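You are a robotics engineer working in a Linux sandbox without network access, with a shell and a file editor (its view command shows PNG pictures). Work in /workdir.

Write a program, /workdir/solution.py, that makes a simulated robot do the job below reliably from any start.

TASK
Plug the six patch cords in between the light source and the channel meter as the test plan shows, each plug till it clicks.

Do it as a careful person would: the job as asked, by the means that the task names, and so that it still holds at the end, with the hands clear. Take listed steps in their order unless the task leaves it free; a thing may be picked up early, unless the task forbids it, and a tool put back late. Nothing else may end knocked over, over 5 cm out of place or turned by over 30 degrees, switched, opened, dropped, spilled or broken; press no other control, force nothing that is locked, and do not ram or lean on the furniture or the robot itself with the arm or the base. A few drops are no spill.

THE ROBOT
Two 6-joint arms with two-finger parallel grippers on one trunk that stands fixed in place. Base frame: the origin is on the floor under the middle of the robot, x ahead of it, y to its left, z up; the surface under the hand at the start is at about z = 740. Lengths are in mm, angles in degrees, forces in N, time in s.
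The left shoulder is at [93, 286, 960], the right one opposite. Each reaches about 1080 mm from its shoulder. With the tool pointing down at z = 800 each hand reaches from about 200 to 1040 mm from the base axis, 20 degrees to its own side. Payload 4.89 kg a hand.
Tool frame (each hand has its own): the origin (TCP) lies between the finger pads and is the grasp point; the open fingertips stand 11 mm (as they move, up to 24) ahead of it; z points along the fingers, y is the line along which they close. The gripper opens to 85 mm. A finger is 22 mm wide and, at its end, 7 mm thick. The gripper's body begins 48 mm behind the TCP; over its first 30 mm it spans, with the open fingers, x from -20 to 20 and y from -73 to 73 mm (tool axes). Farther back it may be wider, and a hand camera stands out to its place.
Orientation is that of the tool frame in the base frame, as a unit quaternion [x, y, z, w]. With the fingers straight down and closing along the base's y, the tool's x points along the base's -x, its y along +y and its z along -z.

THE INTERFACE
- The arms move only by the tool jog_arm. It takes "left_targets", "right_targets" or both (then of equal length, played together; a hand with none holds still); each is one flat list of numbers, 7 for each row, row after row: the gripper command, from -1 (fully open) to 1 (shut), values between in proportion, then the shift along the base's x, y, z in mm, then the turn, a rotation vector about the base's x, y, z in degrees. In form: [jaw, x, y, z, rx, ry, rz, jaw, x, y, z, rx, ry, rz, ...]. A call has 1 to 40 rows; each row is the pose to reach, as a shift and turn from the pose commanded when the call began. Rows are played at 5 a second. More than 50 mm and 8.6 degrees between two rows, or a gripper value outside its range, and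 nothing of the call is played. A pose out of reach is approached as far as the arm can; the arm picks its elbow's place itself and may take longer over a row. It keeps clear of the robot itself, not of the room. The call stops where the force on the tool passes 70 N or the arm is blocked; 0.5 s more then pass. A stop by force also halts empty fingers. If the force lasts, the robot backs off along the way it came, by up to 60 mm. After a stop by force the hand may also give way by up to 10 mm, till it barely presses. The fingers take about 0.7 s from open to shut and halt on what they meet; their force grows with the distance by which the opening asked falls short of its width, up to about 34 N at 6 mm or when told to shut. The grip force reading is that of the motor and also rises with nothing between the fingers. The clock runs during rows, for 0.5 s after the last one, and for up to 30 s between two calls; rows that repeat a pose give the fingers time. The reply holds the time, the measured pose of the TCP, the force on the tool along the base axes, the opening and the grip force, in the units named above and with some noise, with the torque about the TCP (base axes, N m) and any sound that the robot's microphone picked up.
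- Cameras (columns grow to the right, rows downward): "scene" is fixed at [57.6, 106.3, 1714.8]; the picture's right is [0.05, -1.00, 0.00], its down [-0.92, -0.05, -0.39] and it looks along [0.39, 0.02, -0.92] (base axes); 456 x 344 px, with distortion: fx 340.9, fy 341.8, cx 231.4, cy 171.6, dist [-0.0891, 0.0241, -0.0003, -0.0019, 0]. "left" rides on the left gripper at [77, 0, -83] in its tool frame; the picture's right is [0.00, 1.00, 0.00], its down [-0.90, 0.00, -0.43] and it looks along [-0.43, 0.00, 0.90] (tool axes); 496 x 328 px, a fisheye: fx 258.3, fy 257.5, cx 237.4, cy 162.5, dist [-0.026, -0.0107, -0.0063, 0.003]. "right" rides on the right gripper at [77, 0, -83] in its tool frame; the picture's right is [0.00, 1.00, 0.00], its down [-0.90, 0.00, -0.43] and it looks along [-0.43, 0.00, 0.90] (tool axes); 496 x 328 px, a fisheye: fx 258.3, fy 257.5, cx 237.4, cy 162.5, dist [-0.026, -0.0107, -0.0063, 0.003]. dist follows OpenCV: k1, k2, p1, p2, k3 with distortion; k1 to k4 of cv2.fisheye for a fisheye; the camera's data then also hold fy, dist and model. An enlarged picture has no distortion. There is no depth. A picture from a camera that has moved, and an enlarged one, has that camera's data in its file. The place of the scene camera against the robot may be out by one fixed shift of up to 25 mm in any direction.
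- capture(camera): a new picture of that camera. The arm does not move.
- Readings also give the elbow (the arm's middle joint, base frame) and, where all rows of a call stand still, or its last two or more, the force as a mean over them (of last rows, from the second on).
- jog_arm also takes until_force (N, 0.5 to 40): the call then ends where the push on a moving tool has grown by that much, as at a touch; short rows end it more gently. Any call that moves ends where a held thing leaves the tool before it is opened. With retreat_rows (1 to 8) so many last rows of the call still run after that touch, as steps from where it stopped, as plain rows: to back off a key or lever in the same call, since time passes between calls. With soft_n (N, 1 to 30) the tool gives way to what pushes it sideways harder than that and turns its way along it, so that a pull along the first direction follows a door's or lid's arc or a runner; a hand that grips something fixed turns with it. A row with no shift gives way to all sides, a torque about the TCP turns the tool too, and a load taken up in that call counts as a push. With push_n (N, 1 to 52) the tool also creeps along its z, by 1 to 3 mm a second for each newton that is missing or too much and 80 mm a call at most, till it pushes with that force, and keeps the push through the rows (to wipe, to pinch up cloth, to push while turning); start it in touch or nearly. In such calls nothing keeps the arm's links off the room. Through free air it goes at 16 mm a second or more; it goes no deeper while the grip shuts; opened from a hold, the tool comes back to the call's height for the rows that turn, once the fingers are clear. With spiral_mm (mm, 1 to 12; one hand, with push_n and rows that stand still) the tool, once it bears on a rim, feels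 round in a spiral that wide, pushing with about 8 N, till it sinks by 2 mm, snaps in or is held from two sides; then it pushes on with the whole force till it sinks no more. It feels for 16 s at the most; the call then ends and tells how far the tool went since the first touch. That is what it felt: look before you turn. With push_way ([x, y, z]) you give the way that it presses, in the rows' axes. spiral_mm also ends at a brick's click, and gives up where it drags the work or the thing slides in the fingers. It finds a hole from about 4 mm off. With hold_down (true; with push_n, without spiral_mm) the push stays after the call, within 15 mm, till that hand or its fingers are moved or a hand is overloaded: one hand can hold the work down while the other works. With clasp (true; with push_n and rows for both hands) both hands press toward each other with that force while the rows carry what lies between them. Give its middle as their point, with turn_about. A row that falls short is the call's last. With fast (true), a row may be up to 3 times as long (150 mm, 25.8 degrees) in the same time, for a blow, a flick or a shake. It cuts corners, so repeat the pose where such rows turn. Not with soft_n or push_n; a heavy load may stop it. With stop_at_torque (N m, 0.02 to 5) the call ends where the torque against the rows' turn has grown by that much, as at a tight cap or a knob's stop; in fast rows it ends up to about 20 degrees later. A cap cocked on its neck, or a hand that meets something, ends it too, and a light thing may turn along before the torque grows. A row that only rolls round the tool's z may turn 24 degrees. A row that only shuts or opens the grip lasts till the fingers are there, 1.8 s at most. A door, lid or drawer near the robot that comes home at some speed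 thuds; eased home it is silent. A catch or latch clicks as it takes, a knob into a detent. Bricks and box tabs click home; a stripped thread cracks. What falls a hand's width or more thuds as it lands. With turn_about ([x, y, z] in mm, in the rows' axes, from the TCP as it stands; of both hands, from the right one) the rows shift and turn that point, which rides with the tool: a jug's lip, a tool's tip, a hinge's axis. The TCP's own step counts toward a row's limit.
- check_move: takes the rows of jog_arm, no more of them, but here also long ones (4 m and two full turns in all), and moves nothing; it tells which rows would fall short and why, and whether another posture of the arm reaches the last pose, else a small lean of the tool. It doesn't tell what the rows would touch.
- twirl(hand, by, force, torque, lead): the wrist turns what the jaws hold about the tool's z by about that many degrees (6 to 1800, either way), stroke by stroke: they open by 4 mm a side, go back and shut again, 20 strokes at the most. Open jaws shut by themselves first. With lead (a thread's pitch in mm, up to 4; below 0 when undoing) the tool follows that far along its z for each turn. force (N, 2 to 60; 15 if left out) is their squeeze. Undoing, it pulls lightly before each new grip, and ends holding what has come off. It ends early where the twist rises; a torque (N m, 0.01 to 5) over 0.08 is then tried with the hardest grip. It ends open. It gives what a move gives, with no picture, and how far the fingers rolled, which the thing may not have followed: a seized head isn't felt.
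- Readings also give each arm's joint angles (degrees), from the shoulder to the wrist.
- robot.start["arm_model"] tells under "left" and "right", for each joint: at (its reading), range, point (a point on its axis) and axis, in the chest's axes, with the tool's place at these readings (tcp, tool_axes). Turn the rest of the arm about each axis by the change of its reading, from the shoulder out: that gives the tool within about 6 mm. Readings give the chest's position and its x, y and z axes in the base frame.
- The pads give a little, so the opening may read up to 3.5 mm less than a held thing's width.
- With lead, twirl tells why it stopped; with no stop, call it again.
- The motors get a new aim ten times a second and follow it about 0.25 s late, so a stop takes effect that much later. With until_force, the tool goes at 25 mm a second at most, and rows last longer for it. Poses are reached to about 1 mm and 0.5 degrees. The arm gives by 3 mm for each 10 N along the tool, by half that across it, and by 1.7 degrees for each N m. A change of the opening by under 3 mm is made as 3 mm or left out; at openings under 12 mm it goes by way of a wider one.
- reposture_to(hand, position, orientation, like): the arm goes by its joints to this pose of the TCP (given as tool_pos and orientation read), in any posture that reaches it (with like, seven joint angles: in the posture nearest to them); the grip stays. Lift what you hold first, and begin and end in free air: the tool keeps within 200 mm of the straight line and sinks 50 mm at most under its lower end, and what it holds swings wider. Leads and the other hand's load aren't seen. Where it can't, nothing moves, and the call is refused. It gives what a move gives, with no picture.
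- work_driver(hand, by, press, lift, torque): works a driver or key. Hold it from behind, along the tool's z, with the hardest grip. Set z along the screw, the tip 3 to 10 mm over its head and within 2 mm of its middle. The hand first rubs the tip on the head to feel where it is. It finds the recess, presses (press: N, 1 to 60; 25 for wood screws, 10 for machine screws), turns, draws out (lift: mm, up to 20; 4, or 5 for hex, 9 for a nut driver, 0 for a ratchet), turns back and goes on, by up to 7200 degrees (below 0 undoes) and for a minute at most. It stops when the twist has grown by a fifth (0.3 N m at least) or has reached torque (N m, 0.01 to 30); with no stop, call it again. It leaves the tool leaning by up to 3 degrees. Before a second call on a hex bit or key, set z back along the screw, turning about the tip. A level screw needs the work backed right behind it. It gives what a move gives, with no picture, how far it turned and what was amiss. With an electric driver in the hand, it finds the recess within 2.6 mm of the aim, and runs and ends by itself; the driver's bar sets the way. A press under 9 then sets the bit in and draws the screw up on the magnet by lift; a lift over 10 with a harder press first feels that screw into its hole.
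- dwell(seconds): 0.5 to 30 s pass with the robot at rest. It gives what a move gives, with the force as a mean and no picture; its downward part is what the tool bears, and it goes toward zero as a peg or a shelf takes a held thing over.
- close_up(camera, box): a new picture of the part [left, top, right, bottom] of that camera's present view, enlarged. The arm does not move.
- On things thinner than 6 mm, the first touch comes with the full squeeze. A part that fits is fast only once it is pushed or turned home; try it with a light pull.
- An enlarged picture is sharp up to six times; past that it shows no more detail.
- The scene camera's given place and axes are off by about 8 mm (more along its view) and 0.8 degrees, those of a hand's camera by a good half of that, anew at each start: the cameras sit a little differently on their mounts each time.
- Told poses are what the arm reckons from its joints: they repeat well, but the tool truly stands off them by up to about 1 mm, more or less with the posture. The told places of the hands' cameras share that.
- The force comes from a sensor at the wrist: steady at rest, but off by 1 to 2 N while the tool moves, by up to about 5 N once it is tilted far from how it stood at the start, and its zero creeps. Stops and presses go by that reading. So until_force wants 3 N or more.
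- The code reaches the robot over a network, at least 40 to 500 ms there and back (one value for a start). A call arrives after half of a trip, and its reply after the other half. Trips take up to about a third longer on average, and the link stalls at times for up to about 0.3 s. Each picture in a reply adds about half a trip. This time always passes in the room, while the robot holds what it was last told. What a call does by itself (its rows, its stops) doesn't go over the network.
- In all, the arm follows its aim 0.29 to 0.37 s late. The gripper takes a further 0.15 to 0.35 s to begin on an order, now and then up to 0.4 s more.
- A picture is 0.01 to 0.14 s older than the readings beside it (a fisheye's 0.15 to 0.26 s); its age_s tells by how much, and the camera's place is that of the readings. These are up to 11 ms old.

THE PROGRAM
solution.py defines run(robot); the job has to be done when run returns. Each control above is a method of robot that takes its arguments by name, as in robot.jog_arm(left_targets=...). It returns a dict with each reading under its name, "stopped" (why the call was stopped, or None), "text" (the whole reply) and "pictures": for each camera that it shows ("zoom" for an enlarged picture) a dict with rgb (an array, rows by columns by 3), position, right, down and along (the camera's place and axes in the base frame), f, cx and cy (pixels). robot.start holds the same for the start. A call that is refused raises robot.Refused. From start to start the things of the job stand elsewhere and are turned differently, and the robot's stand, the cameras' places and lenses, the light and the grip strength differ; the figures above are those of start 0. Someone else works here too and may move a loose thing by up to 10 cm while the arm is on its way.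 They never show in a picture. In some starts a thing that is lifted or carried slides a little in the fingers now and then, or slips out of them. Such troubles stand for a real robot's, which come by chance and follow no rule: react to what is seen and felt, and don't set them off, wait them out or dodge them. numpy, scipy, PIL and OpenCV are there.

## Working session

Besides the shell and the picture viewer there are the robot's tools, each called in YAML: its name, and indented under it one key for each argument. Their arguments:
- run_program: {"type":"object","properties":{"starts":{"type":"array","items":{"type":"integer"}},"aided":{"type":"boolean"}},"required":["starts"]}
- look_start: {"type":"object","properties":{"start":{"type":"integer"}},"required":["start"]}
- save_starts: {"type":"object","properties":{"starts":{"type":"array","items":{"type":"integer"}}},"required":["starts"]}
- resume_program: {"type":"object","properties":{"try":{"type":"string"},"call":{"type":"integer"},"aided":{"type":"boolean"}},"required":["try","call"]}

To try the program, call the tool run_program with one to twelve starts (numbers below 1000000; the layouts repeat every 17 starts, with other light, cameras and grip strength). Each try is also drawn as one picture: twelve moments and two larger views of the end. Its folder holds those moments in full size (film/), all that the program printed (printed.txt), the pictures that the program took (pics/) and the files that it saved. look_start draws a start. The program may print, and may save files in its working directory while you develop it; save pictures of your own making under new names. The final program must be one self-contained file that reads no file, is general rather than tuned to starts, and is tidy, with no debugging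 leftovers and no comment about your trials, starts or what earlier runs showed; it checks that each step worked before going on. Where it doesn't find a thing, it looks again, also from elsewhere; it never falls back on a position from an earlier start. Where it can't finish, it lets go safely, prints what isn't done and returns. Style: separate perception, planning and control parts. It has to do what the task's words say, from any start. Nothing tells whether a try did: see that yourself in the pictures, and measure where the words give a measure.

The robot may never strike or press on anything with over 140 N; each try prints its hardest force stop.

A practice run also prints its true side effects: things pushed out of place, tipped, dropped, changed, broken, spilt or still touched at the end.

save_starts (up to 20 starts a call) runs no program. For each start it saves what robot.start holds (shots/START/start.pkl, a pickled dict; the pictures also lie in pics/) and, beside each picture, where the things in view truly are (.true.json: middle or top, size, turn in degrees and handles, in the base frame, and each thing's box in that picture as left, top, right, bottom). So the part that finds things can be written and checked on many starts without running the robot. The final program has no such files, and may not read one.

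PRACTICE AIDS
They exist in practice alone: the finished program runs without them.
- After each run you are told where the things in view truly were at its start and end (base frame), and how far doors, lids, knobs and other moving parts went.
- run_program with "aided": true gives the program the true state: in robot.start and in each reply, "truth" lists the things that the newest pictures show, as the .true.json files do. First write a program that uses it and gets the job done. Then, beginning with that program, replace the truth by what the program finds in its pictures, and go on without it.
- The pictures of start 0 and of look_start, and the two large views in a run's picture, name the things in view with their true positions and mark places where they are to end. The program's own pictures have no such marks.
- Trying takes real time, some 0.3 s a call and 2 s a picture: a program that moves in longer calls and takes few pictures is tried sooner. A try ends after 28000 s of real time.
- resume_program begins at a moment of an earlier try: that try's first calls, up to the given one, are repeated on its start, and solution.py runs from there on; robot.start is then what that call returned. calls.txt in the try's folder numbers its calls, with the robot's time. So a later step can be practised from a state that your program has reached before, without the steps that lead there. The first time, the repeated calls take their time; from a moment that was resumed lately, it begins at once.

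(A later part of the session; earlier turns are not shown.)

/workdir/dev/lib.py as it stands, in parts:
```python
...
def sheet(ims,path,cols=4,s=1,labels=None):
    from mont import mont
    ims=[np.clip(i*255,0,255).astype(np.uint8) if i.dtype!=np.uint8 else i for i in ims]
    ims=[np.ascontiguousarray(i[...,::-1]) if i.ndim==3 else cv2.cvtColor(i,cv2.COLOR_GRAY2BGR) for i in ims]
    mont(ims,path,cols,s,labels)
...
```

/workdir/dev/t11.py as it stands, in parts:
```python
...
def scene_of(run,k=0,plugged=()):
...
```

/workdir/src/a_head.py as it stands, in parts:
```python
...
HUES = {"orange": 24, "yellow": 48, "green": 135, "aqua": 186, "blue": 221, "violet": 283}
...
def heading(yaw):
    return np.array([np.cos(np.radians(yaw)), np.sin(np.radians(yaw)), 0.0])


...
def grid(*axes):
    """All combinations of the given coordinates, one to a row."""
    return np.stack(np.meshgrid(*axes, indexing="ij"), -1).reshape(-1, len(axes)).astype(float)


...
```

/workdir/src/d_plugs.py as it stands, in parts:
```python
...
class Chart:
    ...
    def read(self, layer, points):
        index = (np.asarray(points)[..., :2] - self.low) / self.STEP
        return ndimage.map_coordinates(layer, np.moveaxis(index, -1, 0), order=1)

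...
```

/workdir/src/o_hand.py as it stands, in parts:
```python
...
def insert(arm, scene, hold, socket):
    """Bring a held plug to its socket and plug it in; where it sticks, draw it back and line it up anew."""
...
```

```bash
cd /workdir && cat dev/lib.py dev/tail.py dev/t11.py dev/brief.py dev/show.py; ls runs runs/015 shots | head -80
```

```text
import glob,json,pickle,sys,time,os,re
for _f in sorted(glob.glob('/workdir/src/*.py')): exec(compile(open(_f).read(),_f,'exec'))
np.set_printoptions(precision=2,suppress=True,linewidth=200)
def pic(path):
    path=re.sub(r'\.(png|json)$','',path)
    d=json.load(open(path+'.json')); d['rgb']=cv2.imread(path+'.png')[...,::-1].copy(); return d
def zooms(run): return sorted(glob.glob(f'/workdir/runs/{run}/pics/*zoom.png'))
def save(path,rgb,s=1):
    if rgb.dtype!=np.uint8: rgb=np.clip(rgb*255,0,255).astype(np.uint8)
    if s!=1: rgb=cv2.resize(rgb,None,fx=s,fy=s,interpolation=cv2.INTER_CUBIC)
    cv2.imwrite(path,rgb[...,::-1] if rgb.ndim==3 else rgb)
def sheet(ims,path,cols=4,s=1,labels=None):
    from mont import mont
    ims=[np.clip(i*255,0,255).astype(np.uint8) if i.dtype!=np.uint8 else i for i in ims]
    ims=[np.ascontiguousarray(i[...,::-1]) if i.ndim==3 else cv2.cvtColor(i,cv2.COLOR_GRAY2BGR) for i in ims]
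    mont(ims,path,cols,s,labels)
def dots(im,px,col,r=1,s=1):
    for u in np.asarray(px).reshape(-1,2):
        if np.all(np.isfinite(u)) and np.abs(u).max()<5000: cv2.circle(im,(int(round(((u[0]+.5)*s-.5)*16)),int(round(((u[1]+.5)*s-.5)*16))),int(r*16),col,-1,cv2.LINE_AA,4)
    return im
def ortho(v,pose,w,h,res):
    """pose: x -> image up, y -> image left"""
    i,j=np.meshgrid(np.arange(w),np.arange(h))
    P=pose(np.stack([(h/2-j)*res,(w/2-i)*res,0*i],-1)); uv=v.project(P).astype(np.float32)
    return cv2.remap(v.picture['rgb'],uv[...,0],uv[...,1],cv2.INTER_CUBIC)
class Rec:
    def __init__(s,run):
        s.run=run; s.start,s.calls=pickle.load(open(f'/workdir/runs/{run}/rec.pkl','rb'))
        s.idx=[i for i,c in enumerate(s.calls,1) if c[0]=='close_up']; s.files=zooms(run)
        s.files.sort(key=lambda f:int(os.path.basename(f).split('_')[0]))
        s.log=open(f'/workdir/runs/{run}/log.txt').read().split('\n')
    def pic(s,i):
        p=dict(s.calls[i-1][2]['pictures']['zoom'])
        k=s.idx.index(i)
        if k>=len(s.files): return None
        f=s.files[k]
        p['rgb']=cv2.imread(f)[...,::-1].copy(); return p
    def show(s,ids,cols=4,scale=0.75,path='/workdir/v/a.png'):
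        ids=[i for i in ids if i in s.idx and s.pic(i) is not None]
        sheet([s.pic(i)['rgb'] for i in ids],path,cols,scale,[str(i) for i in ids])


# ---- development only
import pickle, time, traceback
_LOG = []
_CALLS = []
def euler(pose): return Rotation.from_matrix(pose.R).as_euler("ZYX", degrees=True)
def _fmt(a):
    if isinstance(a, np.ndarray): return "[" + " ".join(f"{v:.2f}" for v in a.ravel()) + "]"
    if isinstance(a, (float, np.floating)): return f"{a:.2f}"
    return str(a)[:400]
def dbg(*args): _LOG.append(f"{len(_CALLS):4d} " + " ".join(_fmt(a) for a in args))
class _Recorder:
    def __init__(self, robot): self._robot = robot; self.start = robot.start; self.Refused = robot.Refused
    def __getattr__(self, name):
        def call(**kw):
            t = time.time(); reply = getattr(self._robot, name)(**kw)
            slim = {k: v for k, v in reply.items() if k != "pictures"}
            slim["pictures"] = {c: {k: v for k, v in p.items() if k != "rgb"} for c, p in reply.get("pictures", {}).items()}
            _CALLS.append((name, kw, slim, time.time() - t))
            return reply
        return call
_run = run
def run(robot):
    t = time.time()
    try: _run(_Recorder(robot))
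    except Exception: _LOG.append(traceback.format_exc()); print(traceback.format_exc()[-90:])
    finally:
        open("log.txt", "w").write("\n".join(_LOG) + "\n")
        pickle.dump((robot.start, _CALLS), open("rec.pkl", "wb"))
        print(f"real {time.time() - t:.0f} s, in calls {sum(c[3] for c in _CALLS):.0f} s")
import sys; sys.path.insert(0,'/workdir/dev')
def dbg(*a): pass
exec(open('/workdir/dev/lib.py').read())
def euler(pose): return Rotation.from_matrix(pose.R).as_euler("ZYX", degrees=True)
def nums(s): return [float(x) for x in re.findall(r'-?\d+\.\d+',s)]
PLAN={(0,0):'aqua',(1,2):'aqua',(0,1):'yellow',(1,0):'yellow',(0,2):'orange',(1,3):'orange',(0,3):'violet',(1,5):'violet',(0,4):'green',(1,1):'green',(0,5):'blue',(1,4):'blue'}
def scene_of(run,k=0,plugged=()):
    r=Rec(run); mounts={}; panels=[]
    for l in r.log:
        w=l.split()
        if len(w)>2 and w[1]=='cal':
            n=nums(l); mounts[w[2]]=Pose(np.array(n[:3]),turn('ZYX',n[3:6])); panels.append(level_pose(*n[6:10]))
    sc=Scene(panels,dict(PLAN),set(plugged)); i=int([l for l in r.log if ' overview ' in l][k].split()[0])
    class A:
        pose=Pose(np.zeros(3),np.eye(3)); ids=[i-4,i-2,i]
        def travel(s,*a): pass
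        def viewpoint(s,*a): pass
        def look(s,*a): j=s.ids.pop(0); return View(r.pic(j),mounts[r.calls[j-1][1]['camera']])
    look_over_bench(A(),sc)
    return r,mounts,sc
if __name__=='__main__':
  for run in sys.argv[1:]:
    r,mounts,sc=scene_of(run); out=[]; m=sc.middle; t=time.time()
    p=sc.loose[0]; g=insertion_grips(sc,p)
    if g:
        held=squared(g[0].pose.inverse@p.pose); print(held.p,euler(held),(g[0].pose@held).p-p.pose.p, [(l@held)(PLUG_MIDDLE)-m for l in itertools.islice(plan_landings(sc,p,held,[45]),2)])
    print([(d[0].pose.p-m,d[1]) for d in plan_drags(sc,'orange',sc.loose[1])[:2]])
    while sc.loose:
        p,s=choose_task(sc,lambda p,s:-8.0*(not insertion_grips(sc,p)))
        out.append(f"{p.colour[:2]}{p.middle[1]-m[1]:.0f}>{'ABCDEF123456'[s[0]*6+s[1]]}{'' if insertion_grips(sc,p) else '!'}"); sc.loose.remove(p); sc.plugged.add(s)
    print(run,' '.join(out),f'{time.time()-t:.1f}s')
import sys,re
def nums(s): return [float(x) for x in re.findall(r'-?\d+\.\d+',s)]
for run in sys.argv[1:]:
    print('##',run); out=''
    for l in open(f'/workdir/runs/{run}/log.txt'):
        w=l.split()
        if len(w)<2: continue
        k=w[1]; n=nums(l)
        if k=='=====': out+=f"\n{w[0]:>4} {w[2][:3]}{'ABCDEF123456'[int(w[3][1])*6+int(w[4][0])] if w[3]!='None' else '?'} t{w[-1]}"
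        elif k=='route' and w[2]!='1': out+=f' route{w[2]}'
        elif k=='behind': out+=f' @{w[0]}({n[0]:.0f},{n[1]:.0f},{n[3]:.0f}'+('' if 'True' in l else f' z{n[2]-740:.0f} p{n[4]:.0f} r{n[5]:.0f} s{n[6]:.1f}')+')'
        elif k in('drag','spiral','lay'): out+=f' {k.upper()}'
        elif k=='down' and n[2]>1.5: out+=f' short{n[2]:.0f}'
        elif k=='free' and n[0]>0: out+=f' back{n[0]:.0f}'
        elif k=='closed' and abs(n[0]-13.65)>.35: out+=f' closed{w[2]}'
        elif k=='start': out+=' |'
        elif k=='push': out+=f' {-n[0]:.1f}/{-n[3]:.0f}N'+('*' if 'snap' in l else '')+('s' if 'True' in l else '')
        elif k=='SETBACK': out+=' !'+' '.join(w[2:]).replace('the plug ','')[:22]
        elif k=='inspect' or 'Traceback' in l or 'Error' in l: out+='\n'+l.strip()[:200]
    print(out)
import sys; sys.path.insert(0,'/workdir/dev'); exec(open('/workdir/dev/lib.py').read())
if os.path.exists('/workdir/v/a.png'): os.remove('/workdir/v/a.png')
r=Rec(sys.argv[1]); ids=[]
for a in sys.argv[4:]:
    ids+=list(range(int(a.split('-')[0]),int(a.split('-')[-1])+1))
r.show(ids,int(sys.argv[2]),float(sys.argv[3]))
print(len(r.idx),len(r.files),[i for i in r.idx if r.pic(i) is None][:30])
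runs:
002_start9
003_start0
004_start0
005_start0
006_start18
006_start20
006_start22
006_start26
006_start27
006_start28
006_start29
006_start30
007_start0
007_start22
008_start0
009_start0
010_start0
010_start18
010_start22
011_start0
011_start22
011_start26
012_start0
012_start12
012_start22
012_start26
012_start5
013_start0
013_start11
013_start12
013_start13
013_start14
013_start2
013_start22
013_start26
014_start11
014_start12
014_start14
014_start2
015_start11
015_start12
015_start13
015_start14
015_start2
015_start22
015_start26
015_start27

shots:
0
1
10
11
12
13
14
15
16
2
3
4
5
6
7
8
9ls: cannot access 'runs/015': No such file or directory
```

```bash
cd /workdir && python3 dev/brief.py 015_start22 015_start13 015_start26 015_start0 2>&1 | head -70; ls runs/015_start22 runs/015_start22/film
```

```text
## 015_start22

  38 aquA t1 @44(506,120,-8) | 6.3/3N -0.6/18N*
  69 greE t1 @74(506,16,2) | 7.2/3N -0.5/17N*
  99 gre2 t1 @104(507,-32,2) | 7.1/4N -0.7/15N*
 129 bluF t1 @134(513,182,-4) | 7.7/6N -0.7/16N*
 159 yel1 t1 @165(498,-155,-2) | 7.1/4N -1.1/13N*
 194 vio6 t1 @199(519,-115,2) | 7.6/5N -0.7/16N*
 224 blu5 t1 @229(517,231,-5) | 7.0/4N -0.6/16N*
 255 vioD t1 @260(517,-67,2) route4 back30 | 7.7/4N -0.3/15N*
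 291 yelB t1 @296(498,-200,-33) | 7.7/5N 0.1/15N*
 322 oraC t1 @328(495,274,-4) route5 back53 | 7.3/4N -1.0/17N*
 359 ora4 t1 @364(498,322,-4) | 7.8/5N -1.0/16N*
 390 aqu3 t1 @395(499,72,-10) route4 back54 !the cord holds back LAY
 420 aqu3 t2 @425(447,83,-9) route4 back54 back30 back30 !a cord lies across the
 450 aqu3 t3 !can be taken neither b
 456 aqu3 t4 !can be taken neither b
 462 aqu3 t5 !can be taken neither b
 468 aqu3 t6 !can be taken neither b
478 inspect 0 {0: -1.4, 1: -0.3, 2: -0.4, 3: 0.9, 4: -0.2, 5: -0.3} !an instrument is not w
492 inspect 0 {0: -0.2, 1: -0.4, 2: -0.5, 3: 0.8, 4: -1.9, 5: -0.2} !an instrument is not w
## 015_start13

  38 aquA t1 @44(530,163,17 z7 p1 r-2 s0.7) | 6.9/4N -0.5/16N*
  71 greE t1 @76(529,69,1 z7 p0 r-6 s0.7) | 7.2/5N -1.0/16N*
 100 aqu3 t1 DRAG
 116 aqu3 t2 DRAG
 132 aqu3 t3 DRAG
 148 gre2 t1 @153(531,22,-3) | 7.6/6N -1.6/14N*
 180 blu5 t1 @185(510,225,-33 z8 p0 r-1 s0.9) route5 | 7.2/4N -1.9/14N*
 213 vioD t1 @218(432,2,31 z7 p1 r3 s0.9) | 6.6/4N -1.7/14N*
 245 yel1 t1 @250(468,-128,4) | 7.9/5N -0.3/17N*
 277 vio6 t1 @283(460,-35,2) | 7.0/3N -1.4/15N*
 310 bluF t1 @316(539,267,-24) | 6.5/5N -1.6/14N*
 341 ora4 t1 @346(511,275,90 z9 p5 r4 s0.6) route4 back54 back30 back30 !the cord holds back LAY
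 375 ora4 t2 @380(514,87,28 z12 p-6 r30 s0.7) route4 back51 | 7.8/4N -1.9/13N*
 410 yelB t1 @415(473,-176,-15) | 6.7/4N -1.4/15N*
 441 oraC t1 @446(540,-17,131 z7 p7 r94 s0.6) route4 short10 !the fingers do not get
 464 oraC t2 @469(533,-19,104 z11 p3 r69 s0.5) route4 closed10.80 LAY !the cord holds back LAY
 495 oraC t3 DRAG
 513 oraC t4 @518(455,-135,-1) | 7.5/5N -0.6/15N*
 544 aqu3 t4 DRAG
## 015_start26

  38 oraC t1 DRAG
  55 vioD t1 @60(419,-114,20) | 7.0/4N -0.5/15N*
  85 aqu3 t1 @90(490,26,-3) | 6.9/4N -1.1/16N*
 115 oraC t2 @120(453,267,11) | 8.3/7N -0.8/15N*
 143 bluF t1 @148(490,189,10) | 7.2/5N -1.5/14N*
 173 ora4 t1 @178(599,338,-151 z9 p12 r90 s0.3) route4 LAY
 201 ora4 t2 @206(453,300,110 z12 p17 r1 s0.7) | 6.9/4N -0.8/16N*
 232 gre2 t1 @238(453,-57,-9) | 7.0/4N -0.4/17N*
 263 yel1 t1 @268(462,-200,0) | 7.2/5N -0.9/17N*
 295 vio6 t1 @300(433,-152,-31) | 8.3/5N -0.7/16N*
 325 blu5 t1 @330(482,236,10) | 7.2/3N -0.8/15N*
 356 aquA t1 @362(493,74,-6) | 8.1/6N -0.2/17N*
 387 greE t1 @392(461,-10,-10) | 7.1/4N -1.3/13N*
 419 yelB t1 @424(459,-248,-5) | 8.4/7N -0.7/17N*
452 inspect 0 {0: -0.2, 1: -0.4, 2: -0.2, 3: -0.3, 4: -1.9, 5: -0.2}
461 inspect 1 {0: -0.3, 1: -0.1, 2: -0.0, 3: -0.3, 4: -0.2, 5: -0.4}
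## 015_start0
Traceback (most recent call last):
  File "/workdir/dev/brief.py", line 5, in <module>
    for l in open(f'/workdir/runs/{run}/log.txt'):
             ~~~~^^^^^^^^^^^^^^^^^^^^^^^^^^^^^^^^
FileNotFoundError: [Errno 2] No such file or directory: '/workdir/runs/015_start0/log.txt'
runs/015_start22:
calls.txt
film
film.png
log.txt
pics
printed.txt
rec.pkl
solution.py

runs/015_start22/film:
00_0s.png
01_37s.png
02_75s.png
03_119s.png
04_174s.png
05_244s.png
06_343s.png
07_485s.png
08_672s.png
09_793s.png
10_928s.png
11_1073s.png
```

```bash
cd /workdir && python3 dev/show.py 015_start22 3 0.8 386-410; cat dev/calls.py; python3 dev/calls.py 015_start22 394 416
```

```text
164 164 []
import sys,pickle,numpy as np,re
run=sys.argv[1]; a=int(sys.argv[2]) if len(sys.argv)>2 else 1; b=int(sys.argv[3]) if len(sys.argv)>3 else 10**6
only=len(sys.argv)>4
start,calls=pickle.load(open(f'/workdir/runs/{run}/rec.pkl','rb'))
for i,(name,kw,r,dt) in enumerate(calls,1):
    if not a<=i<=b: continue
    side='left' if 'left_targets' in kw or kw.get('camera')=='left' or kw.get('hand')=='left' else 'right'
    note=' '.join(f'{k}={str(r[k])[:110]}' for k in r if r[k] and ('short' in k or k in('stopped','heard')))
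    if only and (not note or 'as much as' in note): continue
    if name=='close_up': print(i,'zoom',kw['box']); continue
    t=kw.get(side+'_targets',[])
    print(i,name[:3],side[0],len(t)//7,np.round(t[-7:],1).tolist() if len(t) else '',{k:v for k,v in kw.items() if 'targets' not in k} or '',r.get(side+'_tool_pos'),r.get(side+'_wrist_force'),r.get(side+'_opening'),note,f'{dt:.0f}s')
394 jog l 6 [0.5, -51.7, 0.7, -64.2, -2.0, -20.2, -10.0]  [493.4, 73.5, 827.0] [-0.4, 0.4, -0.3] 21.6  2s
395 zoom [199, 89, 281, 191]
396 che l 5 [0.5, 92.0, -127.8, -20.8, -0.2, -0.2, 4.7]  None None None  1s
397 jog l 3 [1.0, 0.0, 0.0, 0.0, 0.0, 0.0, 0.0]  [493.5, 73.5, 827.2] [-0.3, 0.6, -0.1] 0.0  1s
398 jog l 4 [1.0, 2.1, 26.8, 1.2, -0.2, -0.2, -0.3] {'until_force': 7.0} [495.2, 100.7, 828.2] [-0.6, 0.4, -0.5] 0.0  1s
399 jog l 7 [1.0, 0.0, 0.0, -50.0, -0.0, 0.0, 0.0] {'until_force': 7.0} [496.0, 100.4, 778.0] [-0.3, 0.0, 0.2] 0.0  2s
400 jog l 4 [1.0, -1.9, -27.1, 0.0, 0.0, 0.0, 0.0] {'until_force': 7.0} [493.9, 73.6, 778.0] [0.1, 0.2, -0.1] 0.0  8s
401 jog l 3 [0.5, 0.0, 0.0, 0.0, 0.0, 0.0, 0.0]  [493.8, 73.5, 778.0] [-0.1, 0.7, -0.4] 21.9  11s
402 jog l 1 [0.5, 0.0, 0.0, 0.0, -0.0, 0.0, 0.0] {'until_force': 7.0} [493.8, 73.5, 778.0] [0.1, 0.1, -0.2] 21.9  6s
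403 jog l 6 [0.5, 0.0, 0.0, -11.5, 0.0, 0.0, -0.0] {'until_force': 5.0} [493.8, 73.6, 766.7] [-0.6, -0.2, 0.3] 21.9  14s
404 jog l 3 [1.0, 0.0, 0.0, 0.0, 0.0, 0.0, 0.0]  [493.8, 73.6, 766.7] [-0.7, -0.3, 0.2] 13.5  12s
405 jog l 9 [1.0, -53.2, 9.7, 5.0, 0.0, 0.0, 0.0] {'until_force': 7.0} [440.7, 83.5, 772.1] [2.6, 0.2, 0.1] 13.5  23s
406 zoom [197, 156, 279, 270]
407 jog l 28 [1.0, 120.3, -134.7, 89.9, 0.3, 2.1, 4.9] {'until_force': 7.0} [442.6, 83.5, 857.0] [2.2, 0.4, -1.8] 13.5 stopped=stopped in row 10 (left hand): the force on the tool changed by as much as was asked; the commanded pose now l 29s
408 jog l 1 [1.0, 0.0, 0.0, 0.0, 0.0, 0.0, 0.0] {'until_force': 20.0} [442.5, 83.6, 856.9] [2.2, 0.3, -1.8] 13.5  6s
409 che l 2 [1.0, 7.7, 108.0, -89.9, 0.2, 2.1, 10.2]  None None None  3s
410 jog l 22 [1.0, 7.7, 108.0, -69.9, 0.2, 2.1, 10.2] {'until_force': 7.0} [444.8, 84.1, 866.9] [4.8, 1.8, -2.8] 13.5 stopped=stopped in row 3 (left hand): the force on the tool changed by as much as was asked; the commanded pose now li 11s
411 jog l 34 [1.0, 0.0, 0.0, -100.4, 0.0, 0.0, 0.0] {'until_force': 4.0} [441.5, 83.6, 766.7] [0.0, -0.1, 0.1] 13.5  46s
412 jog l 3 [0.5, 0.0, 0.0, 0.0, 0.0, 0.0, 0.0]  [441.5, 83.6, 766.8] [-0.1, -0.2, 0.1] 22.4  11s
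413 jog l 4 [0.5, -5.3, 1.0, 25.0, 0.0, 0.0, 0.0] {'until_force': 10.0} [436.6, 84.6, 792.3] [0.1, 0.0, -0.1] 22.4  12s
414 jog l 2 [0.5, 0.0, 0.0, 45.0, 0.0, 0.0, 0.0]  [437.8, 85.0, 837.3] [3.1, 0.7, -1.2] 22.4  8s
415 jog l 12 [-1.0, 76.1, 225.8, 327.1, 2.1, 21.1, 10.1]  [512.2, 310.3, 1164.2] [-0.2, -0.5, -0.6] 85.3  10s
416 zoom [143, 9, 335, 199]
```

View /workdir/v/a.png

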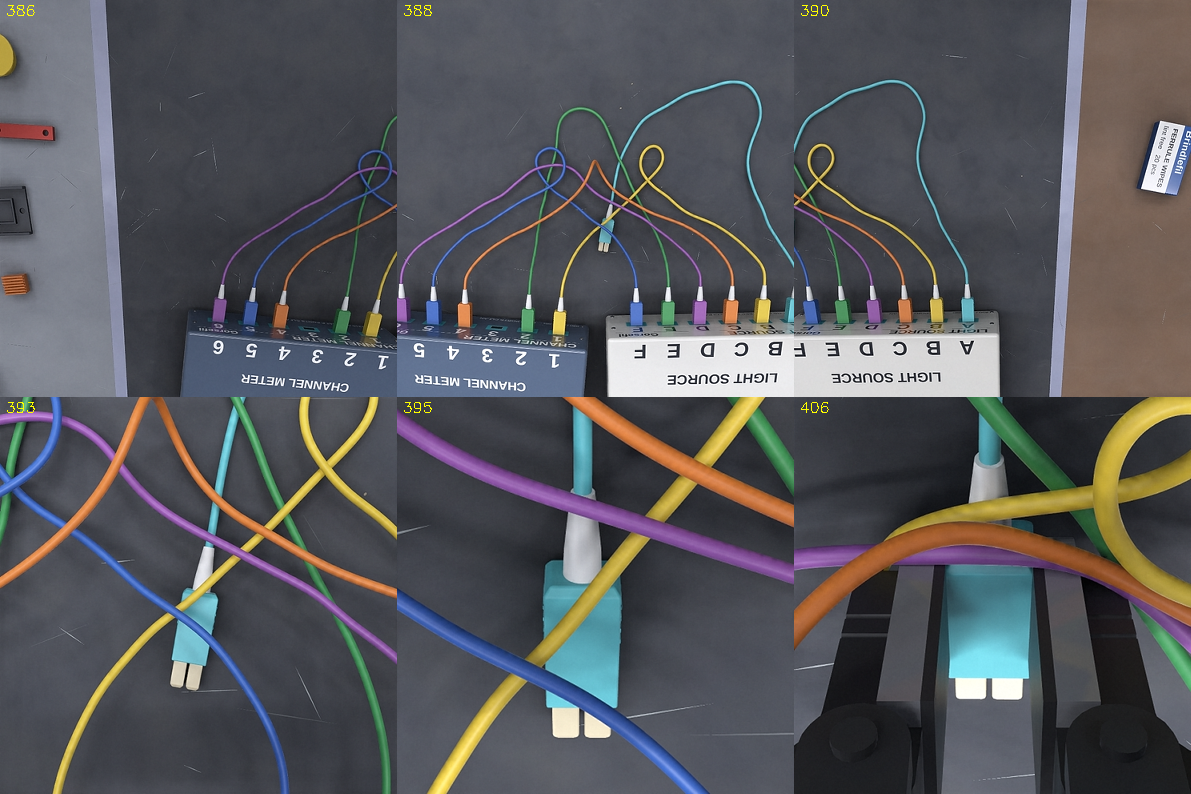

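```bash
cd /workdir && grep -n "overview" runs/015_start13/log.txt | cut -c1-330 | head -8; python3 dev/show.py 015_start13 4 0.75 36 69 98 114 130 146 211 339 373 439 493 542
```

```text
6:  38 overview or1.00/0.0(531,323,30) or1.00/0.0(506,363,30) ye1.00/0.0(467,-128,4) ye1.00/0.0(473,-175,4) gr1.00/0.0(531,71,2) gr1.00/0.0(532,22,-2) aq1.00/0.0(530,163,18) aq1.00/0.0(543,118,14) bl1.00/0.0(536,265,-32) bl1.00/0.0(511,225,-32) vi0.99/0.3(432,2,30) vi0.95/0.0(456,-39,30)
24:  71 overview or1.00/0.0(504,361,30) or1.00/1.0(528,320,30) ye1.00/0.0(468,-178,4) ye1.00/0.0(465,-130,4) gr1.00/0.0(529,67,2) gr0.99/0.0(530,19,-2) aq1.00/0.0(538,112,24) bl1.00/0.0(533,261,-32) bl0.96/0.0(506,221,-32) vi0.97/0.0(455,-41,30) vi0.97/0.9(430,1,30)
41: 100 overview or1.00/0.0(503,361,30) or0.98/1.0(531,319,30) ye1.00/0.0(469,-178,4) ye1.00/0.0(465,-130,4) gr0.99/0.0(529,19,-2) aq1.00/0.0(551,155,-54) bl1.00/0.0(534,262,-32) bl0.95/1.0(506,222,-32) vi0.96/0.0(431,1,30) vi0.96/0.0(455,-41,30)
46: 116 overview or1.00/0.0(504,361,30) or0.98/1.0(528,316,30) ye1.00/0.0(468,-178,4) ye1.00/0.0(464,-130,4) gr0.99/0.0(530,19,-2) aq1.00/0.0(534,155,-70) bl1.00/0.0(533,262,-32) bl0.96/1.0(507,222,-32) vi0.97/0.0(430,0,30) vi0.96/0.0(454,-40,30)
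51: 132 overview or1.00/0.0(503,361,30) or0.99/1.0(531,320,30) ye1.00/0.0(468,-179,4) ye1.00/0.0(464,-130,4) gr0.99/0.0(527,18,-2) aq1.00/0.0(536,159,-64) bl1.00/0.0(533,262,-32) bl0.96/1.0(507,221,-34) vi0.96/0.0(454,-41,30) vi0.96/0.0(430,1,30)
56: 148 overview or1.00/1.0(527,319,30) or1.00/0.0(504,361,30) ye1.00/0.0(468,-178,4) ye1.00/0.0(464,-130,4) gr0.99/0.0(530,19,-2) aq1.00/1.0(532,157,-54) bl1.00/0.0(533,262,-32) bl0.96/1.0(507,221,-32) vi0.97/0.0(455,-40,32) vi0.96/0.0(431,1,30)
74: 180 overview or1.00/1.0(528,319,30) or1.00/0.0(504,361,30) ye1.00/0.0(468,-178,4) ye1.00/0.0(464,-130,4) aq1.00/1.0(532,157,-54) bl1.00/0.0(533,262,-32) bl0.96/1.0(507,222,-32) vi0.97/0.0(454,-40,32) vi0.96/0.0(430,1,30)
91: 213 overview or1.00/1.0(528,317,38) or1.00/0.7(501,323,64) ye1.00/0.0(468,-178,4) ye1.00/0.0(464,-130,4) aq0.99/0.4(533,161,-56) bl1.00/0.0(536,264,-24) vi0.97/0.0(454,-40,30) vi0.96/0.0(430,1,30)
143 143 []
```

View /workdir/v/a.png

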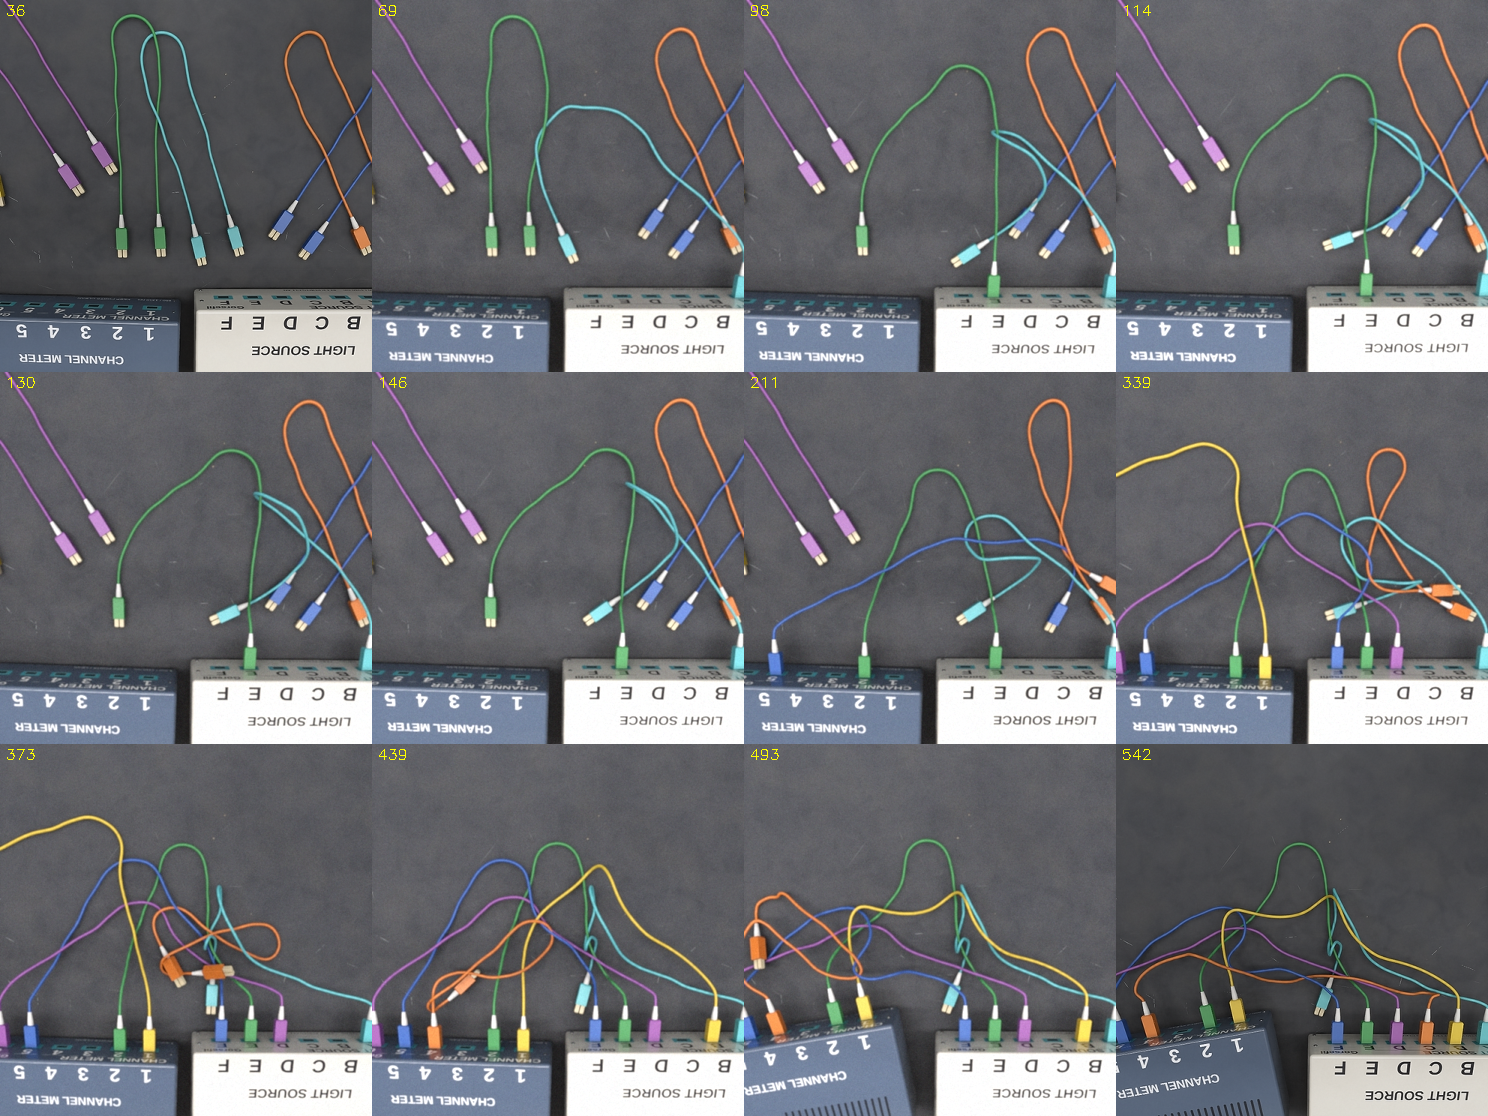

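```bash
cd /workdir && cat > dev/moved.py <<'E'
import sys,re,numpy as np
for run in sys.argv[1:]:
    print('##',run); prev=None; task=None
    for l in open(f'/workdir/runs/{run}/log.txt'):
        w=l.split()
        if len(w)<2: continue
        if w[1]=='=====': task=w[2][:2]+('ABCDEF123456'[int(w[3][1])*6+int(w[4][0])] if w[3]!='None' else '?')
        if w[1]=='overview':
            cur=[(m[0],*map(float,m[1:])) for m in re.findall(r'(\w\w)\d\.\d\d/\d\.\d\((-?\d+),(-?\d+),(-?\d+)\)',l)]
            if prev:
                out=[]
                for c in cur:
                    same=[p for p in prev if p[0]==c[0]]
                    if not same: out.append(f'{c[0]} new'); continue
                    p=min(same,key=lambda p:np.hypot(p[1]-c[1],p[2]-c[2]))
                    d=np.hypot(p[1]-c[1],p[2]-c[2]); a=(c[3]-p[3]+180)%360-180
                    if d>14 or abs(a)>22: out.append(f"{'own ' if c[0]==task[:2] else ''}{c[0]} {d:.0f}mm {a:.0f}deg->({c[1]:.0f},{c[2]:.0f},{c[3]:.0f})")
                if out: print('  ',w[0],task,'; '.join(out))
            prev=cur
E
python3 dev/moved.py $(ls runs | grep ^015)
```

```text
## 015_start11
   103 aqA bl 13mm -40deg->(544,77,-8)
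   166 grE aq 21mm -36deg->(561,-60,-30)
   290 aq3 bl 14mm 48deg->(557,67,54)
## 015_start12
   103 aqA bl 9mm -30deg->(533,128,-12)
   196 gr2 bl 307mm -30deg->(498,472,-12)
   259 yeB bl 305mm 32deg->(519,166,18)
   289 vi6 bl 305mm -30deg->(498,470,-12); own vi 8mm -42deg->(549,-98,-56)
   318 viD bl 306mm 30deg->(518,165,18)
## 015_start13
   100 grE aq 45mm -78deg->(551,155,-54)
   116 aq3 own aq 17mm -16deg->(534,155,-70)
   213 bl5 or 27mm 34deg->(501,323,64)
   245 viD own vi 2mm -28deg->(456,-39,2)
   341 blF or 22mm 26deg->(535,300,64); or 52mm 28deg->(510,274,92)
   375 or4 own or 140mm 2deg->(521,134,94); own or 192mm -64deg->(512,82,28); aq 27mm 72deg->(547,135,-2)
   410 or4 own or 104mm -76deg->(535,-19,-48)
   464 orC own or 6mm 156deg->(530,-24,106)
   495 orC own or 95mm -110deg->(488,-109,-4)
   513 orC own or 43mm 2deg->(455,-136,-2)
## 015_start14
   341 viD own vi 62mm -2deg->(418,-62,8)
## 015_start2
## 015_start22
   420 aq3 own aq 50mm 2deg->(449,82,-8)
   450 aq3 own aq 230mm -160deg->(560,284,-168)
## 015_start26
   55 orC own or 148mm 12deg->(454,267,12)
   85 viD own vi 2mm -24deg->(432,-154,-26)
   173 blF or 6mm 38deg->(597,338,36)
   201 or4 own or 148mm 76deg->(454,300,112)
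## 015_start27
   55 orC own or 151mm -6deg->(464,283,2); own or 5mm 176deg->(610,345,16)
   85 aqA gr 13mm -28deg->(411,-8,-36)
   115 aq3 gr 34mm -60deg->(438,-62,-70)
   177 blF gr 16mm -28deg->(448,-50,-98)
   286 or4 own or 5mm -166deg->(612,345,-158)
   320 bl5 or 36mm -164deg->(588,318,38)
   336 or4 own or 128mm -24deg->(470,268,14)
```

```bash
cd /workdir && cat > dev/t15.py <<'E'
import sys; sys.path.insert(0,'/workdir/dev')
__name__='x'
exec(open('/workdir/dev/t11.py').read())
def crossings(self, upper, lower):
    cells = self.cells[self.layers[upper] > 0.6]
    reach = np.array([heading(yaw) * length for yaw, length in grid(np.arange(0, 180, 10), [4.5, 7.5])])
    sides = [self.read(self.layers[lower], cells[:, None] + way * reach) for way in (1, -1)]
    return cells[np.minimum(*sides).max(axis=1, initial=0.0) > 0.55]
COL={'orange':(255,130,0),'yellow':(255,255,0),'green':(0,200,0),'aqua':(0,255,255),'blue':(60,90,255),'violet':(220,60,255)}
ims=[];labs=[]
for a in sys.argv[1:]:
    run,k=a.split(','); r,m,sc=scene_of(run,int(k)); ch=sc.chart
    im=sum(ch.layers[c][...,None]*np.array(COL[c]) for c in COL).clip(0,255).astype(np.uint8)
    im=cv2.resize(np.ascontiguousarray(im),None,fx=1.25,fy=1.25,interpolation=cv2.INTER_LINEAR); out=[]
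    for u,l in itertools.permutations(HUES,2):
        c=crossings(ch,u,l)
        if len(c):
            out.append(f'{u[:2]}/{l[:2]}:{len(c)}')
            for p in c: q=(p[:2]-ch.low)/1.5*1.25; cv2.circle(im,(int(q[1]),int(q[0])),9,COL[u],1)
    print(a,' '.join(out)); ims.append(im[:300]); labs.append(a)
sheet(ims,'/workdir/v/a.png',2,1,labs)
E
python3 dev/t15.py 015_start13,0 015_start13,1 015_start11,0 015_start12,0 015_start14,0 015_start2,0 015_start26,0 015_start27,0 015_start22,0 012_start5,0
```

```text
015_start13,0 or/bl:9 gr/aq:11 aq/gr:7 bl/or:1
015_start13,1 or/bl:2 gr/aq:10 aq/gr:7 aq/bl:12 bl/or:1 bl/aq:2
015_start11,0 gr/aq:4 gr/bl:4 aq/gr:6 aq/bl:35 bl/gr:6 bl/aq:33
015_start12,0 gr/vi:5 bl/aq:20 vi/gr:7
015_start14,0 or/aq:6 or/bl:17 ye/vi:12
015_start2,0 aq/bl:14 bl/aq:1 vi/gr:3
015_start26,0 or/ye:2 vi/ye:10
015_start27,0 gr/aq:8 aq/gr:4 vi/ye:3
015_start22,0 
012_start5,0 
```

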